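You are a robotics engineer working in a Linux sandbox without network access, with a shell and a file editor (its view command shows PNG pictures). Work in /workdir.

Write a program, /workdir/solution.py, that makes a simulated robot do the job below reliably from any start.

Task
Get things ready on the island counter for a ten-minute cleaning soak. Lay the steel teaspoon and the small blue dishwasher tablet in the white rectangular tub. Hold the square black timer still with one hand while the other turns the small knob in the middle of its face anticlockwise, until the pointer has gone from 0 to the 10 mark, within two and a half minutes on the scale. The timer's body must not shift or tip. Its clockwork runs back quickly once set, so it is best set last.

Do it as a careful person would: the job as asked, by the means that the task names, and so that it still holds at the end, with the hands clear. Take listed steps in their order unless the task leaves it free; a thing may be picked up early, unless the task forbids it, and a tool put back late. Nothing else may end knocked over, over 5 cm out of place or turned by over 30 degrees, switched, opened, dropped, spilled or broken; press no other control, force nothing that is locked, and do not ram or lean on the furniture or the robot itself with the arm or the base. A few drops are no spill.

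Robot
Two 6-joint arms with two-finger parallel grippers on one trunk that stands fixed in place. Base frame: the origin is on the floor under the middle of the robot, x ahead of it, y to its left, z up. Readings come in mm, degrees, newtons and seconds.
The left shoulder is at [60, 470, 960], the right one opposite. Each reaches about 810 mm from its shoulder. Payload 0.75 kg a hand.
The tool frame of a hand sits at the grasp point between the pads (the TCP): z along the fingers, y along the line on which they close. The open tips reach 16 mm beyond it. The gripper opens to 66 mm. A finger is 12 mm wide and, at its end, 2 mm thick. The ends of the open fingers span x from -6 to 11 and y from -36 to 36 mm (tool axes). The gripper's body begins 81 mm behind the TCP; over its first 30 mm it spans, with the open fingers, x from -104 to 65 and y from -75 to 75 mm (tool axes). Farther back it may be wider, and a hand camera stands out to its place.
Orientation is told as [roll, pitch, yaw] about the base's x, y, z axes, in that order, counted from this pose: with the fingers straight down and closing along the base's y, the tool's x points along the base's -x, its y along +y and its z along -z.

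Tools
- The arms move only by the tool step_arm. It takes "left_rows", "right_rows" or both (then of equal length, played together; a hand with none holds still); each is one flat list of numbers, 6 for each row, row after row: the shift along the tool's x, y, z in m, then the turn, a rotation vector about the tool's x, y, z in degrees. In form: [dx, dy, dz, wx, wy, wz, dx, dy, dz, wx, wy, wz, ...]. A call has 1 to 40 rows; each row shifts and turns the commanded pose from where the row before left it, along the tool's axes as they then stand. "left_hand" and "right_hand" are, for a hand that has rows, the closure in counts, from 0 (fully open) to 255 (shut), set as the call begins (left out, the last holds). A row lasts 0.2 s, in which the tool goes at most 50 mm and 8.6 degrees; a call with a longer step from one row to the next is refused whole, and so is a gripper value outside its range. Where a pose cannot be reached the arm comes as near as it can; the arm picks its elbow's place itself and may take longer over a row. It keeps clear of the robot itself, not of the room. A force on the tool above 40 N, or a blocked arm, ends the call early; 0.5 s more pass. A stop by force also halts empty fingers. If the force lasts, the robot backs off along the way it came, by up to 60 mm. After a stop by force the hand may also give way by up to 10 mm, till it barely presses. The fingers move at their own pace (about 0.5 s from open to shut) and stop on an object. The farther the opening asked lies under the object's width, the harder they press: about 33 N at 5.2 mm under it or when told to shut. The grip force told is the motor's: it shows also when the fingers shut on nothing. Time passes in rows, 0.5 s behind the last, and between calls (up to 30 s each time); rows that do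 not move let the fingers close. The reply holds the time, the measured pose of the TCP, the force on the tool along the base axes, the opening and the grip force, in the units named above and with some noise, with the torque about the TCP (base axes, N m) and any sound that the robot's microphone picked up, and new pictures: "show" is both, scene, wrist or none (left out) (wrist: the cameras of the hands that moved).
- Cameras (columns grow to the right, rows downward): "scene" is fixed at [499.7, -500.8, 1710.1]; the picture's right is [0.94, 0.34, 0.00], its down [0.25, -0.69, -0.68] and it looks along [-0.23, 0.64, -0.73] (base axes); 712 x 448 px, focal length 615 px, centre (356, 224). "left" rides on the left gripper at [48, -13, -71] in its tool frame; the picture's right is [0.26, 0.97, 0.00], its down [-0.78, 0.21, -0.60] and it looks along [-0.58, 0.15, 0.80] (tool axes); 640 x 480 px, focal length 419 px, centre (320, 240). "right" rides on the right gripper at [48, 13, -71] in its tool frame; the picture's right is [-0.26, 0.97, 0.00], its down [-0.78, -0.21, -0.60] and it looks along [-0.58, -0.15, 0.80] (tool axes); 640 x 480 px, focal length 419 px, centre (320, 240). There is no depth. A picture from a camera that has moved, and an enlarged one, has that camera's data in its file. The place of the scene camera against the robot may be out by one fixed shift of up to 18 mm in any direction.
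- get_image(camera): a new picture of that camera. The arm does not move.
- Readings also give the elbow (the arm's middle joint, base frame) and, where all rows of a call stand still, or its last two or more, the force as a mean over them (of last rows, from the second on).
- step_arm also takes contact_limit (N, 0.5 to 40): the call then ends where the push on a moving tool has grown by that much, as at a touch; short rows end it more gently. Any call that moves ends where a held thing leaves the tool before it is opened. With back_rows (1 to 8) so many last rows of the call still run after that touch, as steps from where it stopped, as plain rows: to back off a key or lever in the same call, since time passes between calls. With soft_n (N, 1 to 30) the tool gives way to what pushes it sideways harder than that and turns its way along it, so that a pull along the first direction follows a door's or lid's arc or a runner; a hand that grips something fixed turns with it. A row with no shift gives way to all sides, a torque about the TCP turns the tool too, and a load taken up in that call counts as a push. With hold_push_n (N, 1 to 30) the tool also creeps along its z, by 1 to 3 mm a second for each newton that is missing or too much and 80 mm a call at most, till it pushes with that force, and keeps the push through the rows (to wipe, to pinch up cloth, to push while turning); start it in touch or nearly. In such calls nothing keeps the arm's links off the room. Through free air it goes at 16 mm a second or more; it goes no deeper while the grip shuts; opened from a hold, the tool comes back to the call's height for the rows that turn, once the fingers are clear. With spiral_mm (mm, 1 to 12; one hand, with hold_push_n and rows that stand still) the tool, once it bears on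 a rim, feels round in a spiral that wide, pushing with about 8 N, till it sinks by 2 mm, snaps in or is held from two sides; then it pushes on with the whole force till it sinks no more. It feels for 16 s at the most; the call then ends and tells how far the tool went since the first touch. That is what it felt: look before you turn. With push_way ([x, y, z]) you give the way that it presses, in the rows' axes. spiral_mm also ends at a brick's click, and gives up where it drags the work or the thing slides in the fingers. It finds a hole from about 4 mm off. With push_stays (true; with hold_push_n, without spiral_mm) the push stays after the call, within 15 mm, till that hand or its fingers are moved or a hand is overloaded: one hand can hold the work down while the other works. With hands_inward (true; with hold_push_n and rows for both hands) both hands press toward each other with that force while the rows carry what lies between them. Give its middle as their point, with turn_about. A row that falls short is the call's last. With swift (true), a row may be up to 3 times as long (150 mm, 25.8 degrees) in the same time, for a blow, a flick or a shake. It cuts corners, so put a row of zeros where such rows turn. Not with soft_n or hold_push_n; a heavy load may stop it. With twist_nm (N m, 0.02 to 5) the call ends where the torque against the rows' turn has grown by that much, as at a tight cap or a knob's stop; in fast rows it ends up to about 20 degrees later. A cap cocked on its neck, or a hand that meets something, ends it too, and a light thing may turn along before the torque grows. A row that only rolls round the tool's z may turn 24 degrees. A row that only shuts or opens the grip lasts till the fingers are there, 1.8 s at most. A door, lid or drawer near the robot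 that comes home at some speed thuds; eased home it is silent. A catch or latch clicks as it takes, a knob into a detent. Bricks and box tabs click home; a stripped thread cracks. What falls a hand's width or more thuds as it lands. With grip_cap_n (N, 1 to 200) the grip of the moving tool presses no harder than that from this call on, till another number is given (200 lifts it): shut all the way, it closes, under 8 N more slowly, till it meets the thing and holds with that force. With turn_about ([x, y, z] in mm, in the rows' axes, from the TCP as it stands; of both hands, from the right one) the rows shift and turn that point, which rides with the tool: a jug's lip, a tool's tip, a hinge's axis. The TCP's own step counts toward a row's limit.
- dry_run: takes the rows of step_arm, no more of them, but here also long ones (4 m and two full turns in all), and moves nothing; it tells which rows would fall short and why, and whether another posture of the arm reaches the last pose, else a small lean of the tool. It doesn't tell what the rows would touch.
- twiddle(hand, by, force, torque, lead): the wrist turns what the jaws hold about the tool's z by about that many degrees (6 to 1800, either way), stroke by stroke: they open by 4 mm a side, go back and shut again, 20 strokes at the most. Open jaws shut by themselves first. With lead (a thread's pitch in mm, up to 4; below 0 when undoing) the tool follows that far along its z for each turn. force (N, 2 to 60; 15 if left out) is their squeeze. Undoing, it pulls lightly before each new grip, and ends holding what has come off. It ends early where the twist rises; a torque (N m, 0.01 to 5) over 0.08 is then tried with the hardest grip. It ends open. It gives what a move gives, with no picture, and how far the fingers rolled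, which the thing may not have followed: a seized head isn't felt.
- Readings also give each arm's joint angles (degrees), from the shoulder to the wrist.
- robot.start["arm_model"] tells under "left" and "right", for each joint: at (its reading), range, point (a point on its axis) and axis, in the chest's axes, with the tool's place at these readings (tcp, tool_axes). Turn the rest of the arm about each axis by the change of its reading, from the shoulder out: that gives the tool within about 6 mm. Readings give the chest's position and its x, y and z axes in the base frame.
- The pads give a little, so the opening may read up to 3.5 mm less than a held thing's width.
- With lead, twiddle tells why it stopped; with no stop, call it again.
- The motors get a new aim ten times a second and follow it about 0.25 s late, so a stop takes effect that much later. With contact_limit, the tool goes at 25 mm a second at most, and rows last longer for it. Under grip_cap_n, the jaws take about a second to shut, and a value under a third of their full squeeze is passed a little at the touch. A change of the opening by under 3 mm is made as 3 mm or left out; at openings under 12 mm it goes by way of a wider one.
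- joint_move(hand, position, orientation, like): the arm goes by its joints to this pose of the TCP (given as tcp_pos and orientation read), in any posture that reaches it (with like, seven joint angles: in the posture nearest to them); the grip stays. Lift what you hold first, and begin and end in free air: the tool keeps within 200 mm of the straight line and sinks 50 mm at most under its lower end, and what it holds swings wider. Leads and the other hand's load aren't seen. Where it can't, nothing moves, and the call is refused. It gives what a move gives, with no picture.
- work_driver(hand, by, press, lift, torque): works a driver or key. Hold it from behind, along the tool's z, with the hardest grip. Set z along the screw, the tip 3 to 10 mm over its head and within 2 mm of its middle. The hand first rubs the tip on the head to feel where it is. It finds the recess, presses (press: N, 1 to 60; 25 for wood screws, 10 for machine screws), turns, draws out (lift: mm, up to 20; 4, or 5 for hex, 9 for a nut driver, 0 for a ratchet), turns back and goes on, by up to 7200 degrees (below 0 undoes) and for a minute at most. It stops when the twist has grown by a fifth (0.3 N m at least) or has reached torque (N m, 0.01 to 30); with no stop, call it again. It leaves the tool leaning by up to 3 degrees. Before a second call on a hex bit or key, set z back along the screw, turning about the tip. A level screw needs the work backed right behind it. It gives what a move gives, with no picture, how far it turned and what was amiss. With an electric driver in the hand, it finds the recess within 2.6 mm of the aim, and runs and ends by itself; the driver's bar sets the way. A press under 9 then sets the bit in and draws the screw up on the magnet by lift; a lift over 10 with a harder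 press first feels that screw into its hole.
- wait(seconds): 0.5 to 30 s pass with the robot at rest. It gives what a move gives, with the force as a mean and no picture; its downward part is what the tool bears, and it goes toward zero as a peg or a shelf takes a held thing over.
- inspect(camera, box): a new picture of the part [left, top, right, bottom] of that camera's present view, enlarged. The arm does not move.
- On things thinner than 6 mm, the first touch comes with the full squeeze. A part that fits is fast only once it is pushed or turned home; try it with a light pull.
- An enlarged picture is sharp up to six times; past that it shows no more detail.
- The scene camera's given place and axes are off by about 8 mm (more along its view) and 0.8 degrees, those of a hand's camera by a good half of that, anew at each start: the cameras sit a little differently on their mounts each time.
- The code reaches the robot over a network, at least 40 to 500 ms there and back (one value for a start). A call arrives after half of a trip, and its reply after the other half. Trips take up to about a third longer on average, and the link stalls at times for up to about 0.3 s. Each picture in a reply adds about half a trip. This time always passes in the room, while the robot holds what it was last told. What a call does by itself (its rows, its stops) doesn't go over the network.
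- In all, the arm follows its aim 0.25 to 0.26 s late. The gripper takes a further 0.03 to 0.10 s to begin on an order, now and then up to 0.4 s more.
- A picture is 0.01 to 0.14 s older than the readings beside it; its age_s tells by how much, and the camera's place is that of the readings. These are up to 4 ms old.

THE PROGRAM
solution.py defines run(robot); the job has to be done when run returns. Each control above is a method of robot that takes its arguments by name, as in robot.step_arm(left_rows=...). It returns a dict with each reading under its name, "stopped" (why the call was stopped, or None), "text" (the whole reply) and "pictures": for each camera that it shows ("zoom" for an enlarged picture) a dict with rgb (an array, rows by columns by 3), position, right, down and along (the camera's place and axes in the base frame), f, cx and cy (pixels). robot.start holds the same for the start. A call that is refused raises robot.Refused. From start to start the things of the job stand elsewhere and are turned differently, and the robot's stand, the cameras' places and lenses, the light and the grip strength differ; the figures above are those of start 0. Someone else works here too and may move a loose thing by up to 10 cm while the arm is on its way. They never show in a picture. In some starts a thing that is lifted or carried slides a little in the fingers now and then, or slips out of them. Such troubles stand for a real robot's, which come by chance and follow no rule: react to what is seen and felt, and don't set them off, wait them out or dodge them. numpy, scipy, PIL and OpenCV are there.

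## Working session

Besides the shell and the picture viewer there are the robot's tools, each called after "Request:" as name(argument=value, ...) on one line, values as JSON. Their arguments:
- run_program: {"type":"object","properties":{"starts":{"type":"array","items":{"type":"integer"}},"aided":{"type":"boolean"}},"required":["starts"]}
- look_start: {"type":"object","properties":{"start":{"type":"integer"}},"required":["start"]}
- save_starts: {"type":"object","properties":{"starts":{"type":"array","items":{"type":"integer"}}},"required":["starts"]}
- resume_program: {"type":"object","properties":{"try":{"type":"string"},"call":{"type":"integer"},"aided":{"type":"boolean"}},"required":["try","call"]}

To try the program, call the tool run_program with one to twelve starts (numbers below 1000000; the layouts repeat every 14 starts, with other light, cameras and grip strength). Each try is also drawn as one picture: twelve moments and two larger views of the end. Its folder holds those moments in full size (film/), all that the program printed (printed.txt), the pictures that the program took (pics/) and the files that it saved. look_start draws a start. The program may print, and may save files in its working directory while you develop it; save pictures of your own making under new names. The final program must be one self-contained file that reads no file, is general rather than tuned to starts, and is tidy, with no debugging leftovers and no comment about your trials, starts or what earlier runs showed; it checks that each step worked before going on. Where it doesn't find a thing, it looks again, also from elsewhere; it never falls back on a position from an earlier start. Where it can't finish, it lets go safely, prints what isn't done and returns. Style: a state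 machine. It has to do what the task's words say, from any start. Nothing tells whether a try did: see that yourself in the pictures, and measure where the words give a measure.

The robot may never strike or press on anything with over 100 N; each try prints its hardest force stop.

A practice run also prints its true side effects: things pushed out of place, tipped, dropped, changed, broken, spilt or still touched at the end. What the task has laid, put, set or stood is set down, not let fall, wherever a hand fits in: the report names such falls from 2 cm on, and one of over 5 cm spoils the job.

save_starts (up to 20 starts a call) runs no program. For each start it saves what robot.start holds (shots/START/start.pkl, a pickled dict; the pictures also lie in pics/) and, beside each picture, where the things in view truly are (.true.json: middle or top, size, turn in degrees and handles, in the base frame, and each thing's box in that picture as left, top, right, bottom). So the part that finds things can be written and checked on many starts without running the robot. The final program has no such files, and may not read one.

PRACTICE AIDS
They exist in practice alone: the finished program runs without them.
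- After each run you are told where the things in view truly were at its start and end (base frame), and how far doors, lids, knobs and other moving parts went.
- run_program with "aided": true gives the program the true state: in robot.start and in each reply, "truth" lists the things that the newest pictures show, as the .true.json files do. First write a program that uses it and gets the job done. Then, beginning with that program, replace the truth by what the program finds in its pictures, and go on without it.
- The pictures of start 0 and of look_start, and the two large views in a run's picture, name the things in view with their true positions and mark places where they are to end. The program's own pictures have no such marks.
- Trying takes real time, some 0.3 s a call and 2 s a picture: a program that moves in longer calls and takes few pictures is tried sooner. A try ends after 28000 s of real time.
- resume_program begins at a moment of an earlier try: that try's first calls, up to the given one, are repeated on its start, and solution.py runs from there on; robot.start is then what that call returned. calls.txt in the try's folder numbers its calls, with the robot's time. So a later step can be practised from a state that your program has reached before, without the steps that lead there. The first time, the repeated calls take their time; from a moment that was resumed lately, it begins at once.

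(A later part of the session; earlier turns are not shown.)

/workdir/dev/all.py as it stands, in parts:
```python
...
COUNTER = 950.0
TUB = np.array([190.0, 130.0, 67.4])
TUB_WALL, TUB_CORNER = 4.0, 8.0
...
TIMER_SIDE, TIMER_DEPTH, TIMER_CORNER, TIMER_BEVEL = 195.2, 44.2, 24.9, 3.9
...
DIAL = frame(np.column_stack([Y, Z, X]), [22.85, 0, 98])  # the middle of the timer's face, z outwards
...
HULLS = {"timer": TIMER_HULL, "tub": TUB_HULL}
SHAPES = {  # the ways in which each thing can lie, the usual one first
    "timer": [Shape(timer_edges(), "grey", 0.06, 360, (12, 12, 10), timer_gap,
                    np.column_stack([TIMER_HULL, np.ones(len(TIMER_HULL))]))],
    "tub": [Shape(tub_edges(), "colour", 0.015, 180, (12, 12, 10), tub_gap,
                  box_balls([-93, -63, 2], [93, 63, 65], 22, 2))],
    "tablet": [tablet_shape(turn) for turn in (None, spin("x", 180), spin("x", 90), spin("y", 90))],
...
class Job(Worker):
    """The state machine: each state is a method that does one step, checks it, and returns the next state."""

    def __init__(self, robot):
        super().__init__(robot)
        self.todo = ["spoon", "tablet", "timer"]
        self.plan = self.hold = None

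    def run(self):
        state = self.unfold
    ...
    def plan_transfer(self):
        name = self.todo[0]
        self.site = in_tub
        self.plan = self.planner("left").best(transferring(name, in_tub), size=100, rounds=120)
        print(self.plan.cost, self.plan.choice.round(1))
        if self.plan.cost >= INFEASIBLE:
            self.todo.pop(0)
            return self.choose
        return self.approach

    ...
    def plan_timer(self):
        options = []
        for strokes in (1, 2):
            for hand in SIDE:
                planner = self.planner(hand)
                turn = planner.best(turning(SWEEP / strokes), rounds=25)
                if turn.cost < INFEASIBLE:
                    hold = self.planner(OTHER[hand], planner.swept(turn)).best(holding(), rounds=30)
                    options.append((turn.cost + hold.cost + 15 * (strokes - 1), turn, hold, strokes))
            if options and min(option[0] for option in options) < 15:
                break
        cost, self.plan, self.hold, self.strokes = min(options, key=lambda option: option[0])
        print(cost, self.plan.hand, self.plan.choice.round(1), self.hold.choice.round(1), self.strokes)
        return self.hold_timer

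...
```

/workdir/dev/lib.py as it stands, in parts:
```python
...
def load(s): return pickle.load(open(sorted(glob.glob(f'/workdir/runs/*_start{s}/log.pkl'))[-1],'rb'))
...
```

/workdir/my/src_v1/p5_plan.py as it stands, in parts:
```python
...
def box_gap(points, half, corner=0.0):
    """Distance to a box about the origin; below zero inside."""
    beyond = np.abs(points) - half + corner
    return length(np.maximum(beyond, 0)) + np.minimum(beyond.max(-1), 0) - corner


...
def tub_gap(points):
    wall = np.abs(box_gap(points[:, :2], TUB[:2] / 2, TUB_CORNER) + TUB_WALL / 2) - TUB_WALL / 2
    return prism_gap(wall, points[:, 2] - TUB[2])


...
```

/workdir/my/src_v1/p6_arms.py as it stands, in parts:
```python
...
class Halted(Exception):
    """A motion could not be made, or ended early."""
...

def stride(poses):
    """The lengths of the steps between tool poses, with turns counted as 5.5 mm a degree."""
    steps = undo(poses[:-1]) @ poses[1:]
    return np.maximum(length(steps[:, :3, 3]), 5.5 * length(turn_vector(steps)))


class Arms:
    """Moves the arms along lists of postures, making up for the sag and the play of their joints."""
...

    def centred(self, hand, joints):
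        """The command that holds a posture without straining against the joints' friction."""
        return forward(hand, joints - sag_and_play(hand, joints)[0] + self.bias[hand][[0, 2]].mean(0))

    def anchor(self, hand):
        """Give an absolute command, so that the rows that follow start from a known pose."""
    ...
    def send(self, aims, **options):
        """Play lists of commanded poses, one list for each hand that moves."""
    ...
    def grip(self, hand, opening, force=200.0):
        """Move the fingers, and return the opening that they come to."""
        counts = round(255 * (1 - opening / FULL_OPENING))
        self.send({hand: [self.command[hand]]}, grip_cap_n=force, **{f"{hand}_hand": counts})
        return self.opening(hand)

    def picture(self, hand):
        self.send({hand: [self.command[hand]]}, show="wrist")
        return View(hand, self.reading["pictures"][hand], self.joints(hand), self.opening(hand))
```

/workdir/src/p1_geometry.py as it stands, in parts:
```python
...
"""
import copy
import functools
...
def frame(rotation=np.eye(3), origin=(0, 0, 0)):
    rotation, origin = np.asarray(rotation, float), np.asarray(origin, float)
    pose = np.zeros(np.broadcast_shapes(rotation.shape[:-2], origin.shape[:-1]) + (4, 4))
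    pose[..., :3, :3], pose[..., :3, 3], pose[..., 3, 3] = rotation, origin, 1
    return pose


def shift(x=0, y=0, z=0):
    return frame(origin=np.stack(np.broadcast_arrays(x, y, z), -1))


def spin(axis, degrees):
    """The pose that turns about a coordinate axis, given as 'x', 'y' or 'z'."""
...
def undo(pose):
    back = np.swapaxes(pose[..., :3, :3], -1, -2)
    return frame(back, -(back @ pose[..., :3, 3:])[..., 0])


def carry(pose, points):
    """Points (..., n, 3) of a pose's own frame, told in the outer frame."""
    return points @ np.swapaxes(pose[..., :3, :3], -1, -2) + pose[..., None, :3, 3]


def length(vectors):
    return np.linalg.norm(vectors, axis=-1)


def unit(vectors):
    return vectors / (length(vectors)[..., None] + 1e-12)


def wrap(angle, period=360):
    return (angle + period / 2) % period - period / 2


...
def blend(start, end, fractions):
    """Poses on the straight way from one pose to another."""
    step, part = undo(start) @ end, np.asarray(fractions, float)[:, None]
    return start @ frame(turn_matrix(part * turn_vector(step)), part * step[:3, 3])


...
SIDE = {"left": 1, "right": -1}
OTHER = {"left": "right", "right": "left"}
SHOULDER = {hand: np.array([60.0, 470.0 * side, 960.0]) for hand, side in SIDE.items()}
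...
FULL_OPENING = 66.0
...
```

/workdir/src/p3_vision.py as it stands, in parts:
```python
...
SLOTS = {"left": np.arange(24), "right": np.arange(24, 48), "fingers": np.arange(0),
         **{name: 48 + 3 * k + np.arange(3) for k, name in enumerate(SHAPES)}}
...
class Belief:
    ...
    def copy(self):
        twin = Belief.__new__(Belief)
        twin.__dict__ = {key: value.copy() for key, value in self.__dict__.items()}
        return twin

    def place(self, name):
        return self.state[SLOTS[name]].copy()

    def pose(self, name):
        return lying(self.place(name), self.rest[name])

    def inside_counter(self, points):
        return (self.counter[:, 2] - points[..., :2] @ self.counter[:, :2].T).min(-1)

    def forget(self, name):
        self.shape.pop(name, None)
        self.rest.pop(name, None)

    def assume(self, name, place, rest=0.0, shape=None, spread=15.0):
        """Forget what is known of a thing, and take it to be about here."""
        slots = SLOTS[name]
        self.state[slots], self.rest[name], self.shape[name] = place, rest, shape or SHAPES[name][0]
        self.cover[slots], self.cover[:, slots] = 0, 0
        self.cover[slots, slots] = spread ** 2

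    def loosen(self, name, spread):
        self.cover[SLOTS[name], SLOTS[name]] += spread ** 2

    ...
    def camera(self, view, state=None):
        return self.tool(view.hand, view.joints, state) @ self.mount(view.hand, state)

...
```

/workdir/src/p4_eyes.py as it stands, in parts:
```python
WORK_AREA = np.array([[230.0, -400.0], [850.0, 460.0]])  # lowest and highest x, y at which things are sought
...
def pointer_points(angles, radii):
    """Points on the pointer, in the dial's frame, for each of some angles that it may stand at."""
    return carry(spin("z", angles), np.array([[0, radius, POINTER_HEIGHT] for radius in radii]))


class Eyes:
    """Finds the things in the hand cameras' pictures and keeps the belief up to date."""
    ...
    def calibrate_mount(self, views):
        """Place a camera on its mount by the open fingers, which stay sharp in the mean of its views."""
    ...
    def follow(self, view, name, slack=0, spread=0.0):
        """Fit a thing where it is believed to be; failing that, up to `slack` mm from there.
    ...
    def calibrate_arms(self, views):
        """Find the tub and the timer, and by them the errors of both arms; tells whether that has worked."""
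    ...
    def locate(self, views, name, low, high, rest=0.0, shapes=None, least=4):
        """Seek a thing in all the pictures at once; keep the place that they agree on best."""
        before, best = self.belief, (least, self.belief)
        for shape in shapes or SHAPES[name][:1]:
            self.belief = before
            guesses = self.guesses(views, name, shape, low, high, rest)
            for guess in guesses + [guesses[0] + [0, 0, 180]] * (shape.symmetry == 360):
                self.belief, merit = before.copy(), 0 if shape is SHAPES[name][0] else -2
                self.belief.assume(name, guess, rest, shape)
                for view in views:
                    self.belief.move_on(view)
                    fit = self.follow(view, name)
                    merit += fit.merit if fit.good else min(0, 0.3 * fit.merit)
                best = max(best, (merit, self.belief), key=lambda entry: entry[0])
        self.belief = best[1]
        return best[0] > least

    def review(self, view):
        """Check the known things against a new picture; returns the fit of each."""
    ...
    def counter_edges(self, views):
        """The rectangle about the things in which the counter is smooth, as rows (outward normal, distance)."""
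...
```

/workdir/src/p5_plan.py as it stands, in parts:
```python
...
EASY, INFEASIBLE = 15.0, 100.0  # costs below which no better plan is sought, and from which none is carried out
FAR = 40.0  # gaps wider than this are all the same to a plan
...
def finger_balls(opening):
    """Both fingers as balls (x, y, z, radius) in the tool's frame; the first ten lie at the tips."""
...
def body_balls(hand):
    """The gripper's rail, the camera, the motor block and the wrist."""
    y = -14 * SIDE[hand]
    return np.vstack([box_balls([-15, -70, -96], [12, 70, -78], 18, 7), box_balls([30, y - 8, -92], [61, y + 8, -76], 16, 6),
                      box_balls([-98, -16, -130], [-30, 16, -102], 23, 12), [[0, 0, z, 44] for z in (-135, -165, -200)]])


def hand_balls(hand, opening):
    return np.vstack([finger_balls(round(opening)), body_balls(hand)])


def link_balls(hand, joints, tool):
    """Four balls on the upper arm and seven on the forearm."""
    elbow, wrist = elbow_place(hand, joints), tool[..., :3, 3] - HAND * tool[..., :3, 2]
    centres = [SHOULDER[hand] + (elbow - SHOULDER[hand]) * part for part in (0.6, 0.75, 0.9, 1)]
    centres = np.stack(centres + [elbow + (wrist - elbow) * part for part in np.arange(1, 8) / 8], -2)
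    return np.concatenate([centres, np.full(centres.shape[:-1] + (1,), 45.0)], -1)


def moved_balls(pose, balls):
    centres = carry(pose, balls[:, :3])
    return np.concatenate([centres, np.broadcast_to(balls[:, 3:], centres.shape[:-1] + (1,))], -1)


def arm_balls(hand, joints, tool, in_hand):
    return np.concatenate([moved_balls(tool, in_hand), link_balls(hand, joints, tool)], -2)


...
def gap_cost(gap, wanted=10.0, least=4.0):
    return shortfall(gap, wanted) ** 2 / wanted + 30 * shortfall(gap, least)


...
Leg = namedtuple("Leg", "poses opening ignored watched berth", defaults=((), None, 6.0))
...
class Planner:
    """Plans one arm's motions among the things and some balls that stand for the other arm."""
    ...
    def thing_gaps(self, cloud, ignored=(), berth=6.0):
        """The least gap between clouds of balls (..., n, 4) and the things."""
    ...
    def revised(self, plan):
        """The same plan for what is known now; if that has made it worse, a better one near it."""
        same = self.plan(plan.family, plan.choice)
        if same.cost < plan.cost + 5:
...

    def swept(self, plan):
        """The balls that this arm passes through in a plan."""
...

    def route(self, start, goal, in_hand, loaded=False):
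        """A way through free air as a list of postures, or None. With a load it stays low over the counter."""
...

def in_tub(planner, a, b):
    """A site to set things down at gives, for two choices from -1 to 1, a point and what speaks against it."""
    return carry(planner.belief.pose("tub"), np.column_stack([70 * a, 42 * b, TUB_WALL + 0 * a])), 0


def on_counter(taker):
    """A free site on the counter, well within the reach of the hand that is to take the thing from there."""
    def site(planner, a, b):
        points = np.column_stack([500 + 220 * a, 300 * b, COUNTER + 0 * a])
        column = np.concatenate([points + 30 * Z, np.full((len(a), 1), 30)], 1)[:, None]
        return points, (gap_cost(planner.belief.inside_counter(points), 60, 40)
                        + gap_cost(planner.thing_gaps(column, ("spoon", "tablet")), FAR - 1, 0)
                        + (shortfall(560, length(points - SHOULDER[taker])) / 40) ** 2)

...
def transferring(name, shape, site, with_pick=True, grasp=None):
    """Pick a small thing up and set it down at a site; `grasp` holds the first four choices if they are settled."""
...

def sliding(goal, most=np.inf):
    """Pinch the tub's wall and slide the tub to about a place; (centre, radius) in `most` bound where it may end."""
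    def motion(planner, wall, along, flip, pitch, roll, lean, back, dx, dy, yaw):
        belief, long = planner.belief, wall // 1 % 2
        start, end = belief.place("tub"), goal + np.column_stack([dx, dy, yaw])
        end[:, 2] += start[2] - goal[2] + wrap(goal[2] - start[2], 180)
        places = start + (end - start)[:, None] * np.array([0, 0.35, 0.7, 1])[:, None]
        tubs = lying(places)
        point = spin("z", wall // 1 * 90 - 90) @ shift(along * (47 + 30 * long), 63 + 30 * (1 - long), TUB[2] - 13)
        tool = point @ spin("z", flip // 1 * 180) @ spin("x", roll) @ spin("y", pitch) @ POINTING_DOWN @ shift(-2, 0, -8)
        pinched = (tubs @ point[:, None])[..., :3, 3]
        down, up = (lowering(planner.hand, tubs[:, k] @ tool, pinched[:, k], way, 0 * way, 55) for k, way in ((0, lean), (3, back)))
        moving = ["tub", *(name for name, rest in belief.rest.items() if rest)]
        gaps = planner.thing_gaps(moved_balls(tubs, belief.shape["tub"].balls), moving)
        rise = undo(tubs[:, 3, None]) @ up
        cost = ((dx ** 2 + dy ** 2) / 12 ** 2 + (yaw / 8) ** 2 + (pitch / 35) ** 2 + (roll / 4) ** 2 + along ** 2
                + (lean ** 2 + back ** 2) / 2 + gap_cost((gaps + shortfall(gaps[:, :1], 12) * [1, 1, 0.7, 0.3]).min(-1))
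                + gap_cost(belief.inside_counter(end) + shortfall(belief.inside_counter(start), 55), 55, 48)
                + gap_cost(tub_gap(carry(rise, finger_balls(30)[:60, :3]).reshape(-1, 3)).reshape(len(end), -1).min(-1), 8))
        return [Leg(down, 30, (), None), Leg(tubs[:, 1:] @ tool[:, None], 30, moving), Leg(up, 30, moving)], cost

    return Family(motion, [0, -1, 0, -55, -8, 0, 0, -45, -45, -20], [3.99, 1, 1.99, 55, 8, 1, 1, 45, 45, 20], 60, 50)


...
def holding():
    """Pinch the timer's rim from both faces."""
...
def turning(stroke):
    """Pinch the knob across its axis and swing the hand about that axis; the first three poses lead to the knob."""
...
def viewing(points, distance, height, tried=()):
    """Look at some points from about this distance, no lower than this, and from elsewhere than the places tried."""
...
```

```bash
cd /workdir/dev; export OMP_NUM_THREADS=1 OPENBLAS_NUM_THREADS=1; PARTS='p[1-5]*' python t4.py slide 1 3 5 10;  PARTS='p[1-5]*' python t4.py timer | cut -c1-170
```

```text
1 48.9s
  90 l 3.4 [ 0.6  0.3  2.  53.8  0.6  0.4  0.1 -0.4 -3.9 -0.1] |el 47 gap 9.4 |el 55 gap 26.5 |el 60 gap 26.5 spoon 146 tablet 13
  120 l 3.4 [ 0.2  0.3  1.8 53.4  1.5  0.4  0.   0.3 -0.7  0.4] |el 47 gap 9.6 |el 60 gap 27.3 |el 70 gap 27.3 spoon 18 tablet 4
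  150 l 3.5 [ 0.8  0.4  1.6 54.   0.9  0.4  0.   0.6 -0.2 -0.5] |el 48 gap 9.6 |el 61 gap 25.8 |el 73 gap 25.8 spoon 18 tablet 3
  180 l 3.4 [ 0.5  0.4  1.1 54.   0.7  0.4  0.   0.4 -0.3 -0.4] |el 47 gap 9.6 |el 59 gap 12.7 |el 67 gap 12.7 spoon 27 tablet 5
  210 l 3.2 [ 0.3  0.4  1.1 54.2  0.8  0.4  0.   0.5  0.1 -0.6] |el 48 gap 9.6 |el 54 gap 12.2 |el 52 gap 12.2 spoon 29 tablet 20
3 41.6s
  90 l 3.5 [  1.4  -0.2   0.5 -53.3  -1.2   0.4   0.    0.5  -4.9   0.4] |el 47 gap 9.1 |el 57 gap 40.0 |el 62 gap 40.0 spoon 7 tablet 55
  120 l 3.5 [  1.2  -0.2   0.  -53.9  -1.2   0.4   0.    0.9  -1.7   0.6] |el 48 gap 9.1 |el 61 gap 40.0 |el 71 gap 40.0 spoon 3 tablet 52
  150 l 3.4 [  1.4  -0.4   0.3 -48.1  -1.8   0.4   0.    1.   -1.1  -0.5] |el 46 gap 8.8 |el 59 gap 40.0 |el 69 gap 40.0 spoon 3 tablet 86
  180 l 3.7 [  1.   -0.2   0.6 -53.4  -1.3   0.4   0.1   6.5   0.2  -1.3] |el 48 gap 9.1 |el 57 gap 40.0 |el 65 gap 40.0 spoon 6 tablet 245
5 58.4s
  90 l 358.5 [  0.    0.2   0.1 -55.   -1.1   0.4   0.3  -4.8 -45.    3.6] |el 37 gap 6.7 |el 42 gap 40.0 |el 50 gap 40.0
  120 l 29.9 [  0.5  -0.3   0.  -49.   -2.3   0.4   0.    0.1 -45.   -0.3] |el 41 gap 5.2 |el 51 gap 40.0 |el 54 gap 40.0 spoon 132 tablet 502
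  150 l 9.2 [  0.6  -0.3   0.6 -49.   -2.4   0.5   0.    0.3 -16.6  -0.1] |el 41 gap 5.2 |el 55 gap 40.0 |el 66 gap 40.0 spoon 81 tablet 496
  180 l 7.1 [  0.   -0.3   0.4 -49.   -2.4   0.5   0.   -0.2   7.   -2.9] |el 41 gap 5.1 |el 56 gap 40.0 |el 66 gap 40.0 spoon 81 tablet 496
  210 l 16.3 [  0.8  -0.3   0.  -49.2  -2.4   0.4   0.   12.5  31.7  -7.8] |el 42 gap 5.0 |el 50 gap 40.0 |el 51 gap 40.0 spoon 320 tablet 552
10 61.6s
  60 l 15.6 [  2.7   0.3   1.2 -35.7   0.2   0.2   0.5  -0.8 -43.8   0.6] |el 50 gap 11.8 |el 50 gap 40.0 |el 50 gap 40.0 spoon 29 tablet 21
  90 l 306.0 [  2.6   0.3   1.2 -31.7   0.2   0.4   0.1  -0.2 -45.    0. ] |el 49 gap 9.8 |el 55 gap 40.0 |el 50 gap 40.0
  120 l 15.3 [  2.6   0.3   1.4 -32.    0.1   0.4   0.   -0.  -43.8   0.2] |el 50 gap 9.8 |el 59 gap 40.0 |el 60 gap 40.0 spoon 6 tablet 6
  150 l 3.5 [  2.2   0.3   1.5 -31.1   0.3   0.5   0.    0.1 -15.6   0.1] |el 49 gap 9.6 |el 61 gap 40.0 |el 67 gap 40.0 spoon 3 tablet 6
  180 l 1.4 [  2.5   0.    1.2 -34.9   0.4   0.5   0.2   0.7  -0.   -1.6] |el 51 gap 9.3 |el 61 gap 40.0 |el 69 gap 40.0 spoon 4 tablet 7
  210 l 1.5 [  2.6   0.    1.5 -37.5   1.3   0.3   0.   -1.    1.8  -2.9] |el 51 gap 11.0 |el 60 gap 40.0 |el 56 gap 40.0 spoon 10 tablet 8
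  240 l 3.2 [  2.6   0.2   1.2 -35.1   0.6   0.3   0.3 -11.4  11.8  -1. ] |el 50 gap 11.1 |el 55 gap 40.0 |el 50 gap 40.0 spoon 22 tablet 12
0 2.2s
  72 turn l 2.7 [-32.8 -11.4] |el 47 gap 5.7   hold r 1.6 [-97.9   8.4  -0.2   0.8   0. ] |el 102 gap 9.4
  72 turn r 2.0 [103.8  -0. ] |el 108 gap 6.5   hold l 1.7 [68.9 -6.7 -0.   1.2  0. ] |el 70 gap 9.4
1 6.0s
  42 turn l 4.4 [172.3 -51.1] |el 44 gap 5.6   hold r 1.8 [87.4 -7.1 -1.3  0.   9.4] |el 48 gap 9.2
2 4.9s
  72 turn r 2.0 [-1. -0.] |el 81 gap 6.5   hold l 1.7 [78.1 -6.1 -0.   1.5  0.1] |el 75 gap 9.4
3 3.7s
  42 turn l 6.9 [-32.9 -43.1] |el 37 gap 5.2   hold r 1.6 [-99.9   7.9   0.2   0.2   1.6] |el 100 gap 9.4
  72 turn r 2.0 [102.4   0. ] |el 113 gap 6.5   hold l 1.7 [ 91.8 -10.8  -0.2   1.5   5.3] |el 48 gap 9.4
4 5.7s
  72 turn r 5.8 [-28.2 -16.8] |el 38 gap 5.4   hold l 5.3 [-87.7  14.8  -9.8   0.7  10.3] |el 47 gap 7.4
5 2.1s
  72 turn l 1.9 [2.5 0. ] |el 51 gap 6.5   hold r 1.6 [-99.1   7.8   0.    0.2   0.2] |el 68 gap 9.4
  72 turn r 1.9 [108.8  -0. ] |el 69 gap 6.5   hold l 1.6 [93.1 -7.9 -0.4  1.1  2.9] |el 52 gap 9.3
6 7.9s

7 2.5s
  72 turn l 2.9 [44.2 -0.5] |el 45 gap 6.5   hold r 1.7 [-61.    5.    0.    0.7   0. ] |el 116 gap 9.4
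  72 turn r 2.0 [144.9  -3.7] |el 80 gap 6.2   hold l 1084.0 [59.5 29.6 28.   2.   3.3] |el -19 gap 4.0
8 4.7s
  72 turn r 1.9 [-3.4  0. ] |el 80 gap 6.5   hold l 7.9 [101.   -7.6 -11.9   1.7   0. ] |el 41 gap 7.1
9 4.1s
  42 turn l 4.7 [-34.9 -56.3] |el 43 gap 5.9   hold r 1090.2 [-57.9 -30.4  28.    0.9   6.5] |el -20 gap 4.0
  72 turn r 3.4 [50.2 34.4] |el 48 gap 5.1   hold l 1.7 [69.2 -7.1 -0.2  1.8  0. ] |el 77 gap 9.4
10 3.2s
  72 turn l 3.7 [ 2.9 26.5] |el 44 gap 5.1   hold r 2.4 [-44.7   3.7  -1.7   0.    0. ] |el 77 gap 9.1
  72 turn r 5.6 [136.2 -16.9] |el 38 gap 5.4   hold l 1535.8 [54.2 33.4 28.   1.6  5.5] |el -38 gap 3.7
11 4.7s
  72 turn r 2.1 [3.1 0. ] |el 84 gap 6.5   hold l 1.7 [99.5 -7.1  0.   1.5  0. ] |el 109 gap 9.4
12 4.3s
  72 turn r 2.5 [-2.4  0. ] |el 99 gap 6.5   hold l 1.5 [66.7 -5.1  0.2  1.8  1. ] |el 54 gap 9.4
13 4.8s
  72 turn l 3.5 [48.3 38.7] |el 54 gap 5.1   hold r 3.0 [-105.4   27.1    0.2    0.5    0. ] |el 127 gap 9.4
  42 turn r 4.2 [171.9 -48.9] |el 46 gap 5.5   hold l 1194.2 [ 32.1 -55.   28.    1.1   5.2] |el -21 gap 1.7
```

```bash
cd /workdir && python - <<'E'
s=open('src/p5_plan.py').read()
s=s.replace('''def sliding(goal, most=np.inf):
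    """Pinch the tub's wall and slide the tub to about a place; (centre, radius) in `most` bound where it may end."""''','''def sliding(goal):
    """Pinch the tub's wall and slide the tub to a place; the last three choices tell how far off it ends."""''')
s=s.replace('''        rise = undo(tubs[:, 3, None]) @ up
''','''        room = planner.thing_gaps(moved_balls(tubs[:, 3], belief.shape["tub"].balls), moving + ["timer"])
        rising = carry(undo(tubs[:, 3, None]) @ up, finger_balls(30)[:60, :3])
''').replace('''                + gap_cost(tub_gap(carry(rise, finger_balls(30)[:60, :3]).reshape(-1, 3)).reshape(len(end), -1).min(-1), 8))
        return [Leg(down, 30, (), None),''','''                + gap_cost(tub_gap(rising.reshape(-1, 3)).reshape(len(end), -1).min(-1), 8) + gap_cost(room, FAR, 0) / 3)
        return [Leg(down, 30),''')
s=s.replace('''        column = np.concatenate([points + 30 * Z, np.full((len(a), 1), 30)], 1)[:, None]
        return points, (gap_cost(planner.belief.inside_counter(points), 60, 40)
                        + gap_cost(planner.thing_gaps(column, ("spoon", "tablet")), FAR - 1, 0)
''','''        room = planner.thing_gaps(moved_balls(frame(origin=points), np.array([[0, 0, 30, 30], [0, 0, 160, 75]])))
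        return points, (gap_cost(planner.belief.inside_counter(points), 60, 40) + gap_cost(room, FAR, -FAR) / 2
''').replace("def site(planner, a, b):\n        points = np.column_stack([500","def site(planner, name, a, b):\n        points = np.column_stack([500").replace("[0, 0, 160, 75]])))","[0, 0, 160, 75]])), [name])")
s=s.replace("def in_tub(planner, a, b):","def in_tub(planner, name, a, b):").replace("site(planner, a, b)","site(planner, name, a, b)")
open('src/p5_plan.py','w').write(s)

s=open('src/p4_eyes.py').read()
s=s.replace('''                best = max(best, (merit, self.belief), key=lambda entry: entry[0])
        self.belief = best[1]
        return best[0] > least
''','''                if merit > best[0] and (not rest or self.belief.within_tub(self.belief.place(name))):
                    best = merit, self.belief
        self.belief = best[1]
        return best[0] > least

    def find(self, views, name, low, high):
        """Seek a thing between two corners, however it lies; a small one is sought in the tub first."""
        if name in HULLS:
            return len(views) > 1 and self.locate(views, name, low, high, least=30)
        tub = self.belief.place("tub")[:2]
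        return (self.locate(views, name, tub - 90, tub + 90, TUB_WALL, SHAPES[name])
                or self.locate(views, name, low, high, 0, SHAPES[name]))
''')
open('src/p4_eyes.py','w').write(s)
s=open('src/p3_vision.py').read()
s=s.replace('''    def forget(self, name):''','''    def within_tub(self, place):
        return box_gap((undo(self.pose("tub")) @ [*place[:2], COUNTER, 1])[:2], TUB[:2] / 2) < -TUB_WALL

    def forget(self, name):''')
open('src/p3_vision.py','w').write(s)
s=open('src/p6_arms.py').read()
s=s.replace('''def stride(poses):''','''def closure(opening):
    return round(255 * (1 - opening / FULL_OPENING))


def stride(poses):''').replace('''        counts = round(255 * (1 - opening / FULL_OPENING))
        self.send({hand: [self.command[hand]]}, grip_cap_n=force, **{f"{hand}_hand": counts})''','''        self.send({hand: [self.command[hand]]}, grip_cap_n=force, **{f"{hand}_hand": closure(opening)})''')
s=s.replace('''    def centred(self''','''    def time(self):
        return float(self.reading["time_s"])

    def wait(self, seconds):
        self.reading = self.robot.wait(seconds=float(np.clip(seconds, 0.5, 30)))

    def centred(self''')
open('src/p6_arms.py','w').write(s.rstrip('\n')+'\n')
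E
cat > src/p7_skills.py <<'E'


# -------------------------------------------------------------------------------------- skills

PARK = np.array([10.0, -5, 45, 0, 100, 0])
SURVEY = np.array([[40.0, -15, 65, -34, 113, -93], [21, -15, 82, 59, 51, 127],
                   [46, 10, 41, 12, 57, 135], [55, -9, 52, -7, 73, 147]])  # high postures that overlook the counter


class Worker:
    """Arms and eyes together: motions told in true poses, and looking."""

    def __init__(self, robot):
        self.arms, self.eyes = Arms(robot), Eyes()
        self.rng = np.random.default_rng(0)
        self.load = {}  # what a hand carries, as balls in its tool frame
        self.way_in = {}  # the leg by which a hand has come among the things

    @property
    def belief(self):
        return self.eyes.belief

    def tool(self, hand):
        return self.belief.tool(hand, self.arms.joints(hand))

    def in_hand(self, hand, opening=FULL_OPENING):
        """The hand and its load as balls, with the fingers no wider than now."""
        balls = hand_balls(hand, min(opening, self.arms.opening(hand)))
        return np.vstack([self.load[hand], balls]) if hand in self.load else balls

    def balls(self, hand, joints=None):
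        joints = self.arms.joints(hand) if joints is None else joints
        return arm_balls(hand, joints, self.belief.tool(hand, joints), self.in_hand(hand))

    def planner(self, hand, balls=None, belief=None):
        """A planner for this arm; unless balls are given for the other arm, that one is at work or will be parked."""
        if balls is None:
            balls = self.balls(OTHER[hand], None if OTHER[hand] in self.way_in else PARK)
        return Planner(belief or self.belief, hand, balls, self.rng)

    def travel(self, hand, joints, opening=None):
        """Go to a posture through free air. Empty fingers narrow to `opening` on the way, or widen to it on arrival."""
        loaded, now = hand in self.load, self.arms.opening(hand)
        opening = now if loaded or opening is None else opening
        way = self.planner(hand, self.balls(OTHER[hand])).route(self.arms.joints(hand), joints,
                                                                self.in_hand(hand, opening), loaded)
        if way is None:
            raise Halted(f"there is no free way for the {hand} arm")
        fingers = {f"{hand}_hand": closure(opening)} if opening < now - 2 else {}
        self.arms.follow({hand: way}, 25 if loaded else 36, **fingers)
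        if opening > now + 2:
            self.arms.grip(hand, opening)

    def reach(self, hand, leg):
        self.travel(hand, self.belief.joints(hand, leg.poses[0]), leg.opening)

    def park(self, hand):
        if hand not in self.way_in and np.abs(self.arms.joints(hand) - PARK).max() > 3:
            self.travel(hand, PARK)

    def glide(self, hand, poses, pace=14, **options):
        """Go through some poses on straight lines."""
        poses = [self.tool(hand), *poses]
        poses = np.concatenate([blend(a, b, [0.25, 0.5, 0.75, 1]) for a, b in zip(poses, poses[1:])])
        self.arms.follow({hand: self.belief.joints(hand, poses)}, pace, **options)

    def miss(self, hand, pose):
        """How far the tool is off a pose, along that pose's axes."""
        return np.abs((undo(pose) @ self.tool(hand))[:3, 3])

    def enter(self, hand, leg, tolerance, free=True):
        """Go along a leg, and correct the tool's place till it is within a tolerance along each of its axes."""
        self.way_in[hand] = leg
        self.glide(hand, leg.poses[1:], free=free)
        for _ in range(4 if free else 2):
            if (self.miss(hand, leg.poses[-1]) > tolerance).any():
                self.glide(hand, leg.poses[-1:], free=free)
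        if (self.miss(hand, leg.poses[-1]) > 2 * np.asarray(tolerance) + 2).any():
            raise Halted(f"the {hand} hand does not get to its place")

    def pinch(self, hand, force, least, most):
        """Close the fingers, and make sure that they stop on something of the right width."""
        if not least <= self.arms.grip(hand, 0, force) <= most:
            raise Halted(f"the {hand} hand has missed its hold")

    def withdraw(self, hand, pace=16):
        """Let go, unless the hand carries something, and go back out by the way in."""
        if hand in self.way_in:
            leg = self.way_in.pop(hand)
            depth = length(leg.poses[:, :3, 3] - self.tool(hand)[:3, 3]).argmin()
            if hand not in self.load and self.arms.opening(hand) < leg.opening - 3:
                self.arms.grip(hand, leg.opening)
                depth = len(leg.poses) - 1
            self.glide(hand, self.tool(hand) @ undo(leg.poses[depth]) @ leg.poses[depth::-1], pace, free=False)

    def view(self, hand):
        view, other = self.arms.picture(hand), OTHER[hand]
        tool, corners = self.tool(other), np.vstack([np.eye(3), -np.eye(3)]) * 1.3
        links = link_balls(other, self.arms.joints(other), tool)
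        parts = [links[:4], links[3:], moved_balls(tool, body_balls(other)),
                 moved_balls(tool, finger_balls(round(self.arms.opening(other))))]
        parts += [moved_balls(self.tool(holder), load) for holder, load in self.load.items()]
        view.blockers = [(part[:, None, :3] + part[:, None, 3:] * corners).reshape(-1, 3) for part in parts]
        return view

    def survey(self, stray=0.0):
        """Pictures of the whole counter by both hands, the widest ones first; the postures may stray a little."""
        views = {}
        for hand in ("right", "left"):
            self.park(OTHER[hand])
            for k, joints in enumerate(SURVEY + self.rng.uniform(-stray, stray, SURVEY.shape) * [1, 0, 1, 2, 2, 4]):
                self.travel(hand, joints, FULL_OPENING)
                views[-k, hand] = self.view(hand)
        return [views[key] for key in sorted(views)]

    def peer(self, family, hands):
        """Take a picture with whichever of these hands has the best view of the family."""
        plans = []
        for hand in hands:
            if not plans or plans[0].cost > 6:
                plans.append(self.planner(hand).best(family, searches=1))
        plan = min(plans, key=lambda plan: plan.cost)
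        if plan.cost >= INFEASIBLE:
            raise Halted("there is no view of that place")
        self.park(OTHER[plan.hand])
        self.reach(plan.hand, plan.legs[0])
        return self.view(plan.hand)
E
cat > src/p8_job.py <<'E'


# ----------------------------------------------------------------------------------------- job

STEPS = {"stock": "finding the things", "spoon": "laying the teaspoon in the tub", "tablet": "laying the tablet in the tub",
         "tub": "sliding the tub back to its place", "timer": "setting the timer to ten minutes"}
MOST_TRIES, MOST_STATES = 9, 250
GRIPS = {"spoon": (22, 1.5, 13), "tablet": (14, 11, 39), "tub": (20, 0.5, 9),  # force, least and greatest width
         "timer": (12, 39, 54), "knob": (26, 18, 28)}
EASY_REACH = 635.0  # the tub is easy to fill when its middle is this near a shoulder
LEEWAY = 44.0  # the tub may be left this far from where it stood
MARK, TOLERANCE = 60.0, 15.0  # the pointer's angle at ten minutes, and two and a half minutes
WOUND, RUN_BACK = 69.0, 1.05  # it is wound to this angle, as it runs back so far a second while the hands withdraw
STROKES = (72, 42, 32)  # how far the hand swings for each grip on the knob, by the room that it has

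TimerPlan = namedtuple("TimerPlan", "cost turn hold stroke")


class Job(Worker):
    """The state machine: each state is a method that does one step, checks it, and returns the next state."""

    def __init__(self, robot):
        super().__init__(robot)
        self.tries = dict.fromkeys(STEPS, 0)
        self.doubted = {}  # things that have to be looked for, and about where
        self.unmoved = set()  # things that a second look has found in their place
        self.home = None  # where the tub belongs
        self.slid = self.drawn = self.relayed = self.timer_set = False
        self.target = self.lie = self.site = self.plan = self.hold = self.stroke = None
        self.setting = 0.0, 0.0  # the pointer's angle, and when it stood there

    def run(self):
        state = self.unfold
        for _ in range(MOST_STATES):
            try:
                state = state()
            except Halted as reason:
                print(f"Halted: {reason}")
                state = self.recover
            if state is None:
                return
        self.finish()

    # ---- choosing, recovering and ending

    def pending(self):
        if self.home is None:
            return ["stock", "spoon", "tablet", "timer"]
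        off = self.belief.place("tub") - self.home
        return ([name for name in ("spoon", "tablet") if not self.belief.rest.get(name)]
                + ["tub"] * bool(length(off[:2]) > LEEWAY or abs(wrap(off[2], 180)) > 22) + ["timer"] * (not self.timer_set))

    def choose(self):
        if self.doubted:
            return self.seek
        if self.load:
            return self.carry_over
        step = next((step for step in self.pending() if self.tries[step] < MOST_TRIES), None)
        if step is None or (self.home is None and step != "stock"):
            return self.finish
        self.target = step
        self.tries[step] += 1
        if step in SHAPES and step not in self.belief.shape:
            return self.search
        return {"stock": self.take_stock, "tub": self.plan_return, "timer": self.plan_timer}.get(step, self.plan_transfer)

    def recover(self):
        """Get the hands back into free air, and have another look at whatever they may have disturbed."""
        slipped = [hand for hand in self.load if not self.holds(hand)]
        for hand in slipped:
            self.unload(hand)
        for hand in list(self.way_in)[::-1]:
            self.withdraw(hand)
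        self.unmoved.clear()
        if not slipped:
            for name in {*HULLS, self.target} & set(self.belief.shape):
                self.doubt(name)
        return self.choose

    def finish(self):
        """Leave nothing in the hands, and tell what is not done."""
        for hand in [*self.load, *list(self.way_in)[::-1]]:
            with contextlib.suppress(Halted):
                if hand in self.load:
                    tool = self.tool(hand)
                    self.glide(hand, [shift(z=COUNTER + 10 - tool[2, 3]) @ tool], 5, free=False, contact_limit=15)
            with contextlib.suppress(Halted):
                if self.load.pop(hand, None) is not None:
                    self.way_in[hand] = Leg(shift(z=[70, 0]) @ self.tool(hand), self.arms.opening(hand) + 12)
                self.withdraw(hand)
        undone = [STEPS[step] for step in self.pending()]
        print("Not done: " + "; ".join(undone) if undone else "The spoon and the tablet are in the tub, and the timer is set.")

    # ---- finding the things

    def unfold(self):
        ways = {hand: np.array([self.arms.joints(hand) + [0, -12, 0, 0, -8, 0], PARK]) for hand in SIDE}
        self.arms.follow(ways, free=False)
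        for hand in SIDE:
            self.arms.anchor(hand)
        return self.choose

    def take_stock(self):
        self.eyes = Eyes()
        views = self.survey(0 if self.tries["stock"] == 1 else 5)
        for hand in SIDE:
            self.eyes.calibrate_mount([view for view in views if view.hand == hand])
        if not self.eyes.calibrate_arms(views):
            self.tries["stock"] += 1
            return self.choose
        for name in ("tablet", "spoon"):
            self.eyes.locate(views, name, *WORK_AREA)
        self.belief.counter, self.home = self.eyes.counter_edges(views), self.belief.place("tub")
        return self.choose

    def doubt(self, name, clue=None):
        self.doubted[name] = self.belief.place(name)[:2] if clue is None else clue[:2]

    def confirms(self, hand, name):
        """Look from where the hand is; tells whether this thing is in its place and no large one is plainly gone."""
        for other, fit in self.eyes.review(self.view(hand)).items():
            seen = fit.good or (other in HULLS and fit.hits >= max(15, 0.7 * fit.probes))
            gone = other in HULLS and fit.probes >= 50 and fit.hits < 0.35 * fit.probes
            if other not in self.unmoved and (gone or (other == name and not seen)):
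                self.doubt(other)
        return not self.doubted

    def seek(self):
        """Look for a doubted thing about its last place, from up to three sides."""
        name = min(self.doubted, key=list(SHAPES).index)
        clue, before = self.doubted.pop(name), self.belief.place(name)
        corners = np.array([[x, y, 0] for x in (-1, 1) for y in (-1, 1)])
        if name == "tub" or (name != "timer" and self.belief.within_tub(clue)):
            points = carry(self.belief.pose("tub"), corners * [50, 25, 0] + TUB_WALL * Z)
        else:
            points = corners * 45 + [*clue, COUNTER + (TIMER_SIDE + 20 if name == "timer" else 10)]
        hands = list(self.load) or sorted(SIDE, key=lambda hand: length(self.tool(hand)[:3, 3] - points.mean(0)))
        views = []
        for distance in (320, 350, 350) if name in HULLS else (230, 280, 320):
            tried = [self.belief.camera(view)[:3, 3] for view in views]
            views.append(self.peer(viewing(points, distance, 240 if name == "timer" else 110, tried), hands))
            fit = self.eyes.review(views[-1]).get(name)
            if (fit and fit.good and fit.hits > 40) or self.eyes.find(views, name, clue - 130, clue + 130):
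                return self.found(name, before)
        return self.search(name)

    def search(self, name=None):
        """Look for a thing all over the counter."""
        name = name or self.target
        before, views = self.belief.place(name), self.survey(5)
        for view in views:
            self.eyes.review(view)
        if self.eyes.find(views, name, *WORK_AREA):
            return self.found(name, before)
        if name in HULLS:
            return self.finish
        self.belief.forget(name)
        self.tries[name] += 4
        return self.choose

    def found(self, name, before):
        moved = self.belief.place(name) - before
        if length(moved[:2]) < 8:
            self.unmoved.add(name)
        elif name == "tub":
            self.doubt_contents()
            if not self.slid:  # someone else has given it a new place
                self.home, self.drawn = self.home + moved, False
        self.slid &= name != "tub"
        return self.choose

    def doubt_contents(self):
        for name in [name for name, rest in self.belief.rest.items() if rest]:
            self.belief.forget(name)
            self.doubt(name, self.belief.place("tub"))

    # ---- the spoon and the tablet

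    def transfer_plan(self, site, hands, belief=None):
        family, plans = transferring(self.target, self.lie, site), []
        for hand in hands:
            if not plans or plans[0].cost > EASY:
                plans.append(self.planner(hand, belief=belief).best(family, searches=1 if belief else 3))
        return min(plans, key=lambda plan: plan.cost)

    def plan_transfer(self):
        """Go straight into the tub if that is easy; else draw the tub nearer, or move the thing to a better place."""
        tub, self.lie, self.site = self.belief.place("tub"), self.belief.shape[self.target], in_tub
        reaches = {hand: length(SHOULDER[hand][:2] - tub[:2]) for hand in SIDE}
        placer = min(reaches, key=reaches.get)
        hands = [placer] + [OTHER[placer]] * bool(reaches[OTHER[placer]] < EASY_REACH + 60)
        too_far = reaches[placer] - EASY_REACH
        self.plan = self.transfer_plan(in_tub, hands) if too_far < 70 or self.drawn else None
        if too_far > 15 and not self.drawn and (self.plan is None or self.plan.cost > 25):
            self.drawn, way = True, unit(SHOULDER[placer][:2] - tub[:2])
            return self.start_slide(self.slide_plan(tub + np.r_[too_far * way, 0]))
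        if self.plan.cost > 25 and not self.relayed:
            relay = self.transfer_plan(on_counter(placer), [OTHER[placer], placer])
            if relay.cost + 25 < self.plan.cost:
                self.plan, self.site = relay, on_counter(placer)
        if self.plan.cost < INFEASIBLE:
            return self.approach
        self.tries[self.target] += 2
        return self.make_room(tub, 60, lambda belief: self.transfer_plan(in_tub, hands, belief).cost, INFEASIBLE)

    def approach(self):
        """Bring the hand before the thing, and make sure that the thing is where the plan has it."""
        hand = self.plan.hand
        self.park(OTHER[hand])
        self.reach(hand, self.plan.legs[0])
        self.belief.loosen(self.target, 2)
        if not self.confirms(hand, self.target):
            return self.choose
        return self.proceed(self.slide_tub if self.target == "tub" else self.pick, self.approach)

    def proceed(self, onwards, again):
        """Fit the plan to the latest look: go on if it still starts about where the hand is, else come anew."""
        hand = self.plan.hand
        self.plan = self.planner(hand).revised(self.plan)
        if self.plan.cost >= INFEASIBLE:
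            return self.choose
        return onwards if stride(np.array([self.tool(hand), self.plan.legs[0].poses[0]]))[0] < 20 else again

    def holds(self, hand):
        return self.arms.opening(hand) >= GRIPS[self.target][1]

    def unload(self, hand):
        del self.load[hand]
        self.doubt(self.target, self.tool(hand)[:3, 3])

    def pick(self):
        name, hand, leg = self.target, self.plan.hand, self.plan.legs[0]
        self.enter(hand, leg, [3, 2.5, 3], free=False)
        self.pinch(hand, *GRIPS[name])
        self.load[hand] = moved_balls(undo(self.tool(hand)) @ self.belief.pose(name), self.lie.balls)
        self.belief.forget(name)
        self.unmoved.discard(name)
        self.plan = self.plan._replace(family=transferring(name, self.lie, self.site, False, self.plan.choice[:4]))
        self.withdraw(hand)
        return self.carry_over

    def carry_over(self):
        """Take the thing to its site; if the tub is now out of this grasp's reach, to the counter instead."""
        hand = self.plan.hand
        self.plan = self.planner(hand).revised(self.plan)
        if self.plan.cost >= INFEASIBLE:
            self.site = on_counter(hand)
            self.plan = self.planner(hand).best(transferring(self.target, self.lie, self.site, False, self.plan.choice[:4]))
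        if self.plan.cost >= INFEASIBLE:
            return self.finish
        if self.holds(hand):
            self.reach(hand, self.plan.legs[0])
        if not self.holds(hand):
            raise Halted(f"the {self.target} has slipped out")
        if not self.confirms(hand, "tub" if self.site is in_tub else None):
            return self.choose
        return self.proceed(self.lay, self.carry_over)

    def lay(self):
        hand = self.plan.hand
        self.enter(hand, self.plan.legs[0], [6, 6, 6], free=False)
        self.unload(hand)
        self.withdraw(hand)
        self.relayed = self.site is not in_tub
        self.unmoved.clear()
        return self.choose

    # ---- the tub

    def slide_plan(self, goal):
        ends = np.array([goal, self.belief.place("tub")])[:, :2]
        hands = sorted(SIDE, key=lambda hand: length(ends - SHOULDER[hand][:2]).max())
        plan = self.planner(hands[0]).best(sliding(goal))
        if plan.cost > 3 * EASY:
            plan = min(plan, self.planner(hands[1]).best(sliding(goal)), key=lambda plan: plan.cost)
        return plan

    def make_room(self, centre, radius, cost_of, to_beat):
        """Slide the tub to that place about a centre at which the next step costs least, if that helps."""
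        best = to_beat - EASY, None
        for angle in range(0, 360, 30):
            trial = self.belief.copy()
            trial.state[SLOTS["tub"]] = goal = centre + radius * spin("z", angle)[:3, 0]
            cost = cost_of(trial) if self.belief.inside_counter(goal) > 50 else np.inf
            if cost < best[0]:
                slide = self.slide_plan(goal)
                if length(slide.choice[-3:-1]) < 4 and cost + slide.cost < best[0]:
                    best = cost + slide.cost, slide
        return self.start_slide(best[1]) if best[1] else self.choose

    def start_slide(self, plan):
        self.target, self.plan = "tub", plan
        return self.approach if plan.cost < INFEASIBLE else self.choose

    def plan_return(self):
        return self.start_slide(self.slide_plan(self.home))

    def slide_tub(self):
        hand, (down, along, up) = self.plan.hand, self.plan.legs
        self.enter(hand, down, [3, 2, 3])
        self.pinch(hand, *GRIPS["tub"])
        grasp, self.slid = undo(self.tool(hand)) @ self.belief.pose("tub"), True
        self.way_in[hand] = up
        self.glide(hand, shift(z=1) @ along.poses, 12, free=False)
        end = self.tool(hand) @ grasp
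        self.belief.assume("tub", [*end[:2, 3], np.degrees(np.arctan2(end[1, 0], end[0, 0]))], spread=5)
        self.doubt("tub")
        self.doubt_contents()
        self.withdraw(hand)
        return self.choose

    # ---- the timer

    def timer_plan(self, belief):
        plans = []
        for extra, stroke in enumerate(STROKES):
            for hand in SIDE:
                planner = self.planner(hand, belief=belief)
                turn = planner.best(turning(stroke), searches=1)
                if turn.cost < INFEASIBLE:
                    hold = self.planner(OTHER[hand], planner.swept(turn), belief).best(holding())
                    plans.append(TimerPlan(turn.cost + hold.cost + 10 * extra, turn, hold, stroke))
            if any(plan.cost < EASY + 10 * extra for plan in plans):
                break
        return min(plans, key=lambda plan: plan.cost, default=TimerPlan(np.inf, None, None, None))

    def plan_timer(self):
        if "timer" not in self.unmoved:
            self.doubt("timer")
            return self.choose
        cost, self.plan, self.hold, self.stroke = self.timer_plan(self.belief)
        if cost < INFEASIBLE:
            return self.hold_timer
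        self.tries["timer"] += 1
        return self.make_room(self.home, LEEWAY - 8, lambda belief: self.timer_plan(belief).cost, INFEASIBLE + EASY)

    def hold_timer(self):
        holder, turner = self.hold.hand, self.plan.hand
        self.park(turner)
        for plan in (self.hold, self.plan):
            self.reach(plan.hand, plan.legs[0])
        if self.tries["timer"] < MOST_TRIES - 3:
            self.unmoved.discard("timer")
        if not (self.confirms(turner, "timer") and self.confirms(holder, None)):
            return self.choose
        self.hold = self.planner(holder, self.planner(turner).swept(self.plan)).revised(self.hold)
        if self.hold.cost >= INFEASIBLE:
            return self.choose
        self.enter(holder, self.hold.legs[0], [3, 0.8, 3])
        self.pinch(holder, *GRIPS["timer"])
        return self.turn_knob

    def pointer(self):
        angle, then = self.setting
        return max(0.0, angle - RUN_BACK * (self.arms.time() - then))

    def read_pointer(self, view):
        self.eyes.review(view)
        angle = self.eyes.pointer(view)
        if angle is not None:
            self.setting = angle, self.arms.time()
        return angle is not None

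    def turn_knob(self):
        """One stroke: pinch the knob, swing it on as far as is wanted or possible, and let it go."""
        hand = self.plan.hand
        self.read_pointer(self.view(hand))
        self.plan = self.planner(hand).revised(self.plan)
        if self.plan.cost >= INFEASIBLE:
            raise Halted("the knob is out of reach")
        leg, dial = self.plan.legs[0], self.belief.pose("timer") @ DIAL
        self.enter(hand, leg._replace(poses=leg.poses[:3]), [1.5, 1, 1.5])
        self.pinch(hand, *GRIPS["knob"])
        angle = self.pointer()
        swing = float(np.clip(WOUND - angle, 0, self.stroke))
        turns = dial @ spin("z", np.linspace(0, swing, 7)) @ undo(dial)
        self.glide(hand, turns[1:] @ leg.poses[2], 22, free=False)
        self.arms.grip(hand, leg.opening)
        self.setting = angle + swing, self.arms.time() - 0.7
        if angle + swing > WOUND - 5:
            self.withdraw(hand, 20)
            return self.check_pointer
        self.glide(hand, turns[::-2] @ leg.poses[1], 25)
        return self.turn_knob

    def check_pointer(self):
        hand = self.plan.hand
        if not self.read_pointer(self.view(hand)):
            points = carry(self.belief.pose("timer") @ DIAL, pointer_points([MARK], [25, 45])[0] + 8 * Z)
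            self.read_pointer(self.peer(viewing(points, 200, 110), [hand]))
        if self.pointer() > MARK - 4:
            return self.let_go
        self.tries["timer"] += 1
        if self.tries["timer"] > MOST_TRIES:
            return self.let_go
        self.reach(hand, self.plan.legs[0])
        return self.turn_knob

    def let_go(self):
        self.withdraw(self.hold.hand, 20)
        self.read_pointer(self.view(self.plan.hand))
        if self.pointer() > MARK + 8:
            self.arms.wait((self.pointer() - MARK - 4) / RUN_BACK)
        self.timer_set = abs(self.pointer() - MARK) < TOLERANCE - 3
        return self.finish if self.timer_set else self.choose


def run(robot):
    Job(robot).run()
E
sed -i 's/^import copy$/import contextlib\nimport copy/' src/p1_geometry.py
cat > dev/wrap.py <<'E'


# ---- dev only
import pickle as _pickle, time as _time, traceback as _tb
np.set_printoptions(precision=1, suppress=True, linewidth=200)
class _Proxy:
    def __init__(s, r): s._r=r; s.log=[('start',{},r.start)]; s.start=r.start; s.Refused=r.Refused; s.marks=[]
    def __getattr__(s,n):
        f=getattr(s._r,n)
        def g(**k):
            try: out=f(**k)
            except s.Refused as e: s.log.append((n,k,str(e))); _say('REFUSED',n,e); raise
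            s.log.append((n,k,out))
            if out.get('stopped'): _say('STOPPED',len(s.log)-1,out['stopped'])
            return out
        return g
_LINES=[]; _TRAIL=[]
def _say(*a): _LINES.append(' '.join(map(str,a)))
def _hook(cls,name,before=None,after=None):
    f=getattr(cls,name)
    @functools.wraps(f)
    def g(self,*a,**k):
        if before: before(self,*a,**k)
        out=f(self,*a,**k)
        if after: after(self,out,*a,**k)
        return out
    setattr(cls,name,g)
def _state(n):
    def b(s,*a):
        _say(f'{s.arms.time():6.1f} #{len(s.arms.robot.log)} {n} {s.target} {list(s.doubted) or ""}'+(f' plan {s.plan.hand[0]} {s.plan.cost:.1f} {s.plan.choice}' if n in('approach','lay','hold_timer') else '')+(f' hold {s.hold.cost:.1f} {s.hold.choice} {s.stroke}' if n=='hold_timer' else ''))
        if n in 'recover search slide_tub pick turn_knob take_stock seek'.split(): _TRAIL.append(n[:4]+(':'+min(s.doubted,key=list(SHAPES).index)[:3] if n=='seek' else ''))
    return b
for _n in 'recover finish take_stock seek search plan_transfer approach pick carry_over lay make_room plan_return slide_tub plan_timer hold_timer turn_knob check_pointer let_go'.split(): _hook(Job,_n,_state(_n))
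_hook(Worker,'view',after=lambda s,v,hand: s.arms.robot.marks.append((len(s.arms.robot.log)-1,hand,s.belief.copy(),v.blockers)))
_hook(Eyes,'review',before=lambda s,v: setattr(s,'_b',s.belief.copy()),after=lambda s,f,v: _say('     look',v.hand[0],round(v.opening,1),' '.join(f'{n}:{x.hits}/{x.probes}{"*"*x.good}{s.belief.place(n)-s._b.place(n) if x.good else ""}' for n,x in f.items() if x.probes>8)))
_hook(Eyes,'pointer',after=lambda s,a,v: _say('     pointer',a and round(a,1)))
_hook(Job,'found',before=lambda s,n,b: _say('     found',n,s.belief.place(n),s.belief.rest[n],[x is s.belief.shape[n] for x in SHAPES[n]].index(True),'moved',s.belief.place(n)-b))
_hook(Worker,'enter',after=lambda s,o,hand,leg,*a,**k: _say('     entered',(undo(leg.poses[-1])@s.tool(hand))[:3,3],'dz',round(s.tool(hand)[2,3]-leg.poses[-1][2,3],1)))
_hook(Arms,'grip',after=lambda s,o,hand,opening,*a: opening or _say('     grip',o))
_run=run
def run(robot):
    p=_Proxy(robot); t=_time.process_time()
    try: _run(p)
    except Exception: _say(_tb.format_exc()); print('CRASH',_tb.format_exc()[-300:])
    finally:
        print(' '.join(_TRAIL),'cpu',round(_time.process_time()-t),'calls',len(p.log))
        open('trace.txt','w').write('\n'.join(_LINES)+'\n')
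        _pickle.dump((p.log,[(k,h,{**b.__dict__,'shape':{n:[x is sh for x in SHAPES[n]].index(True) for n,sh in b.shape.items()}},bl) for k,h,b,bl in p.marks]),open('log.pkl','wb'))
E
./build.sh; df -h /workdir | tail -1; du -sh runs
```

```text
1895 solution.py
/dev/vda        252G  2.3G   79G   3% /
764M	runs
```

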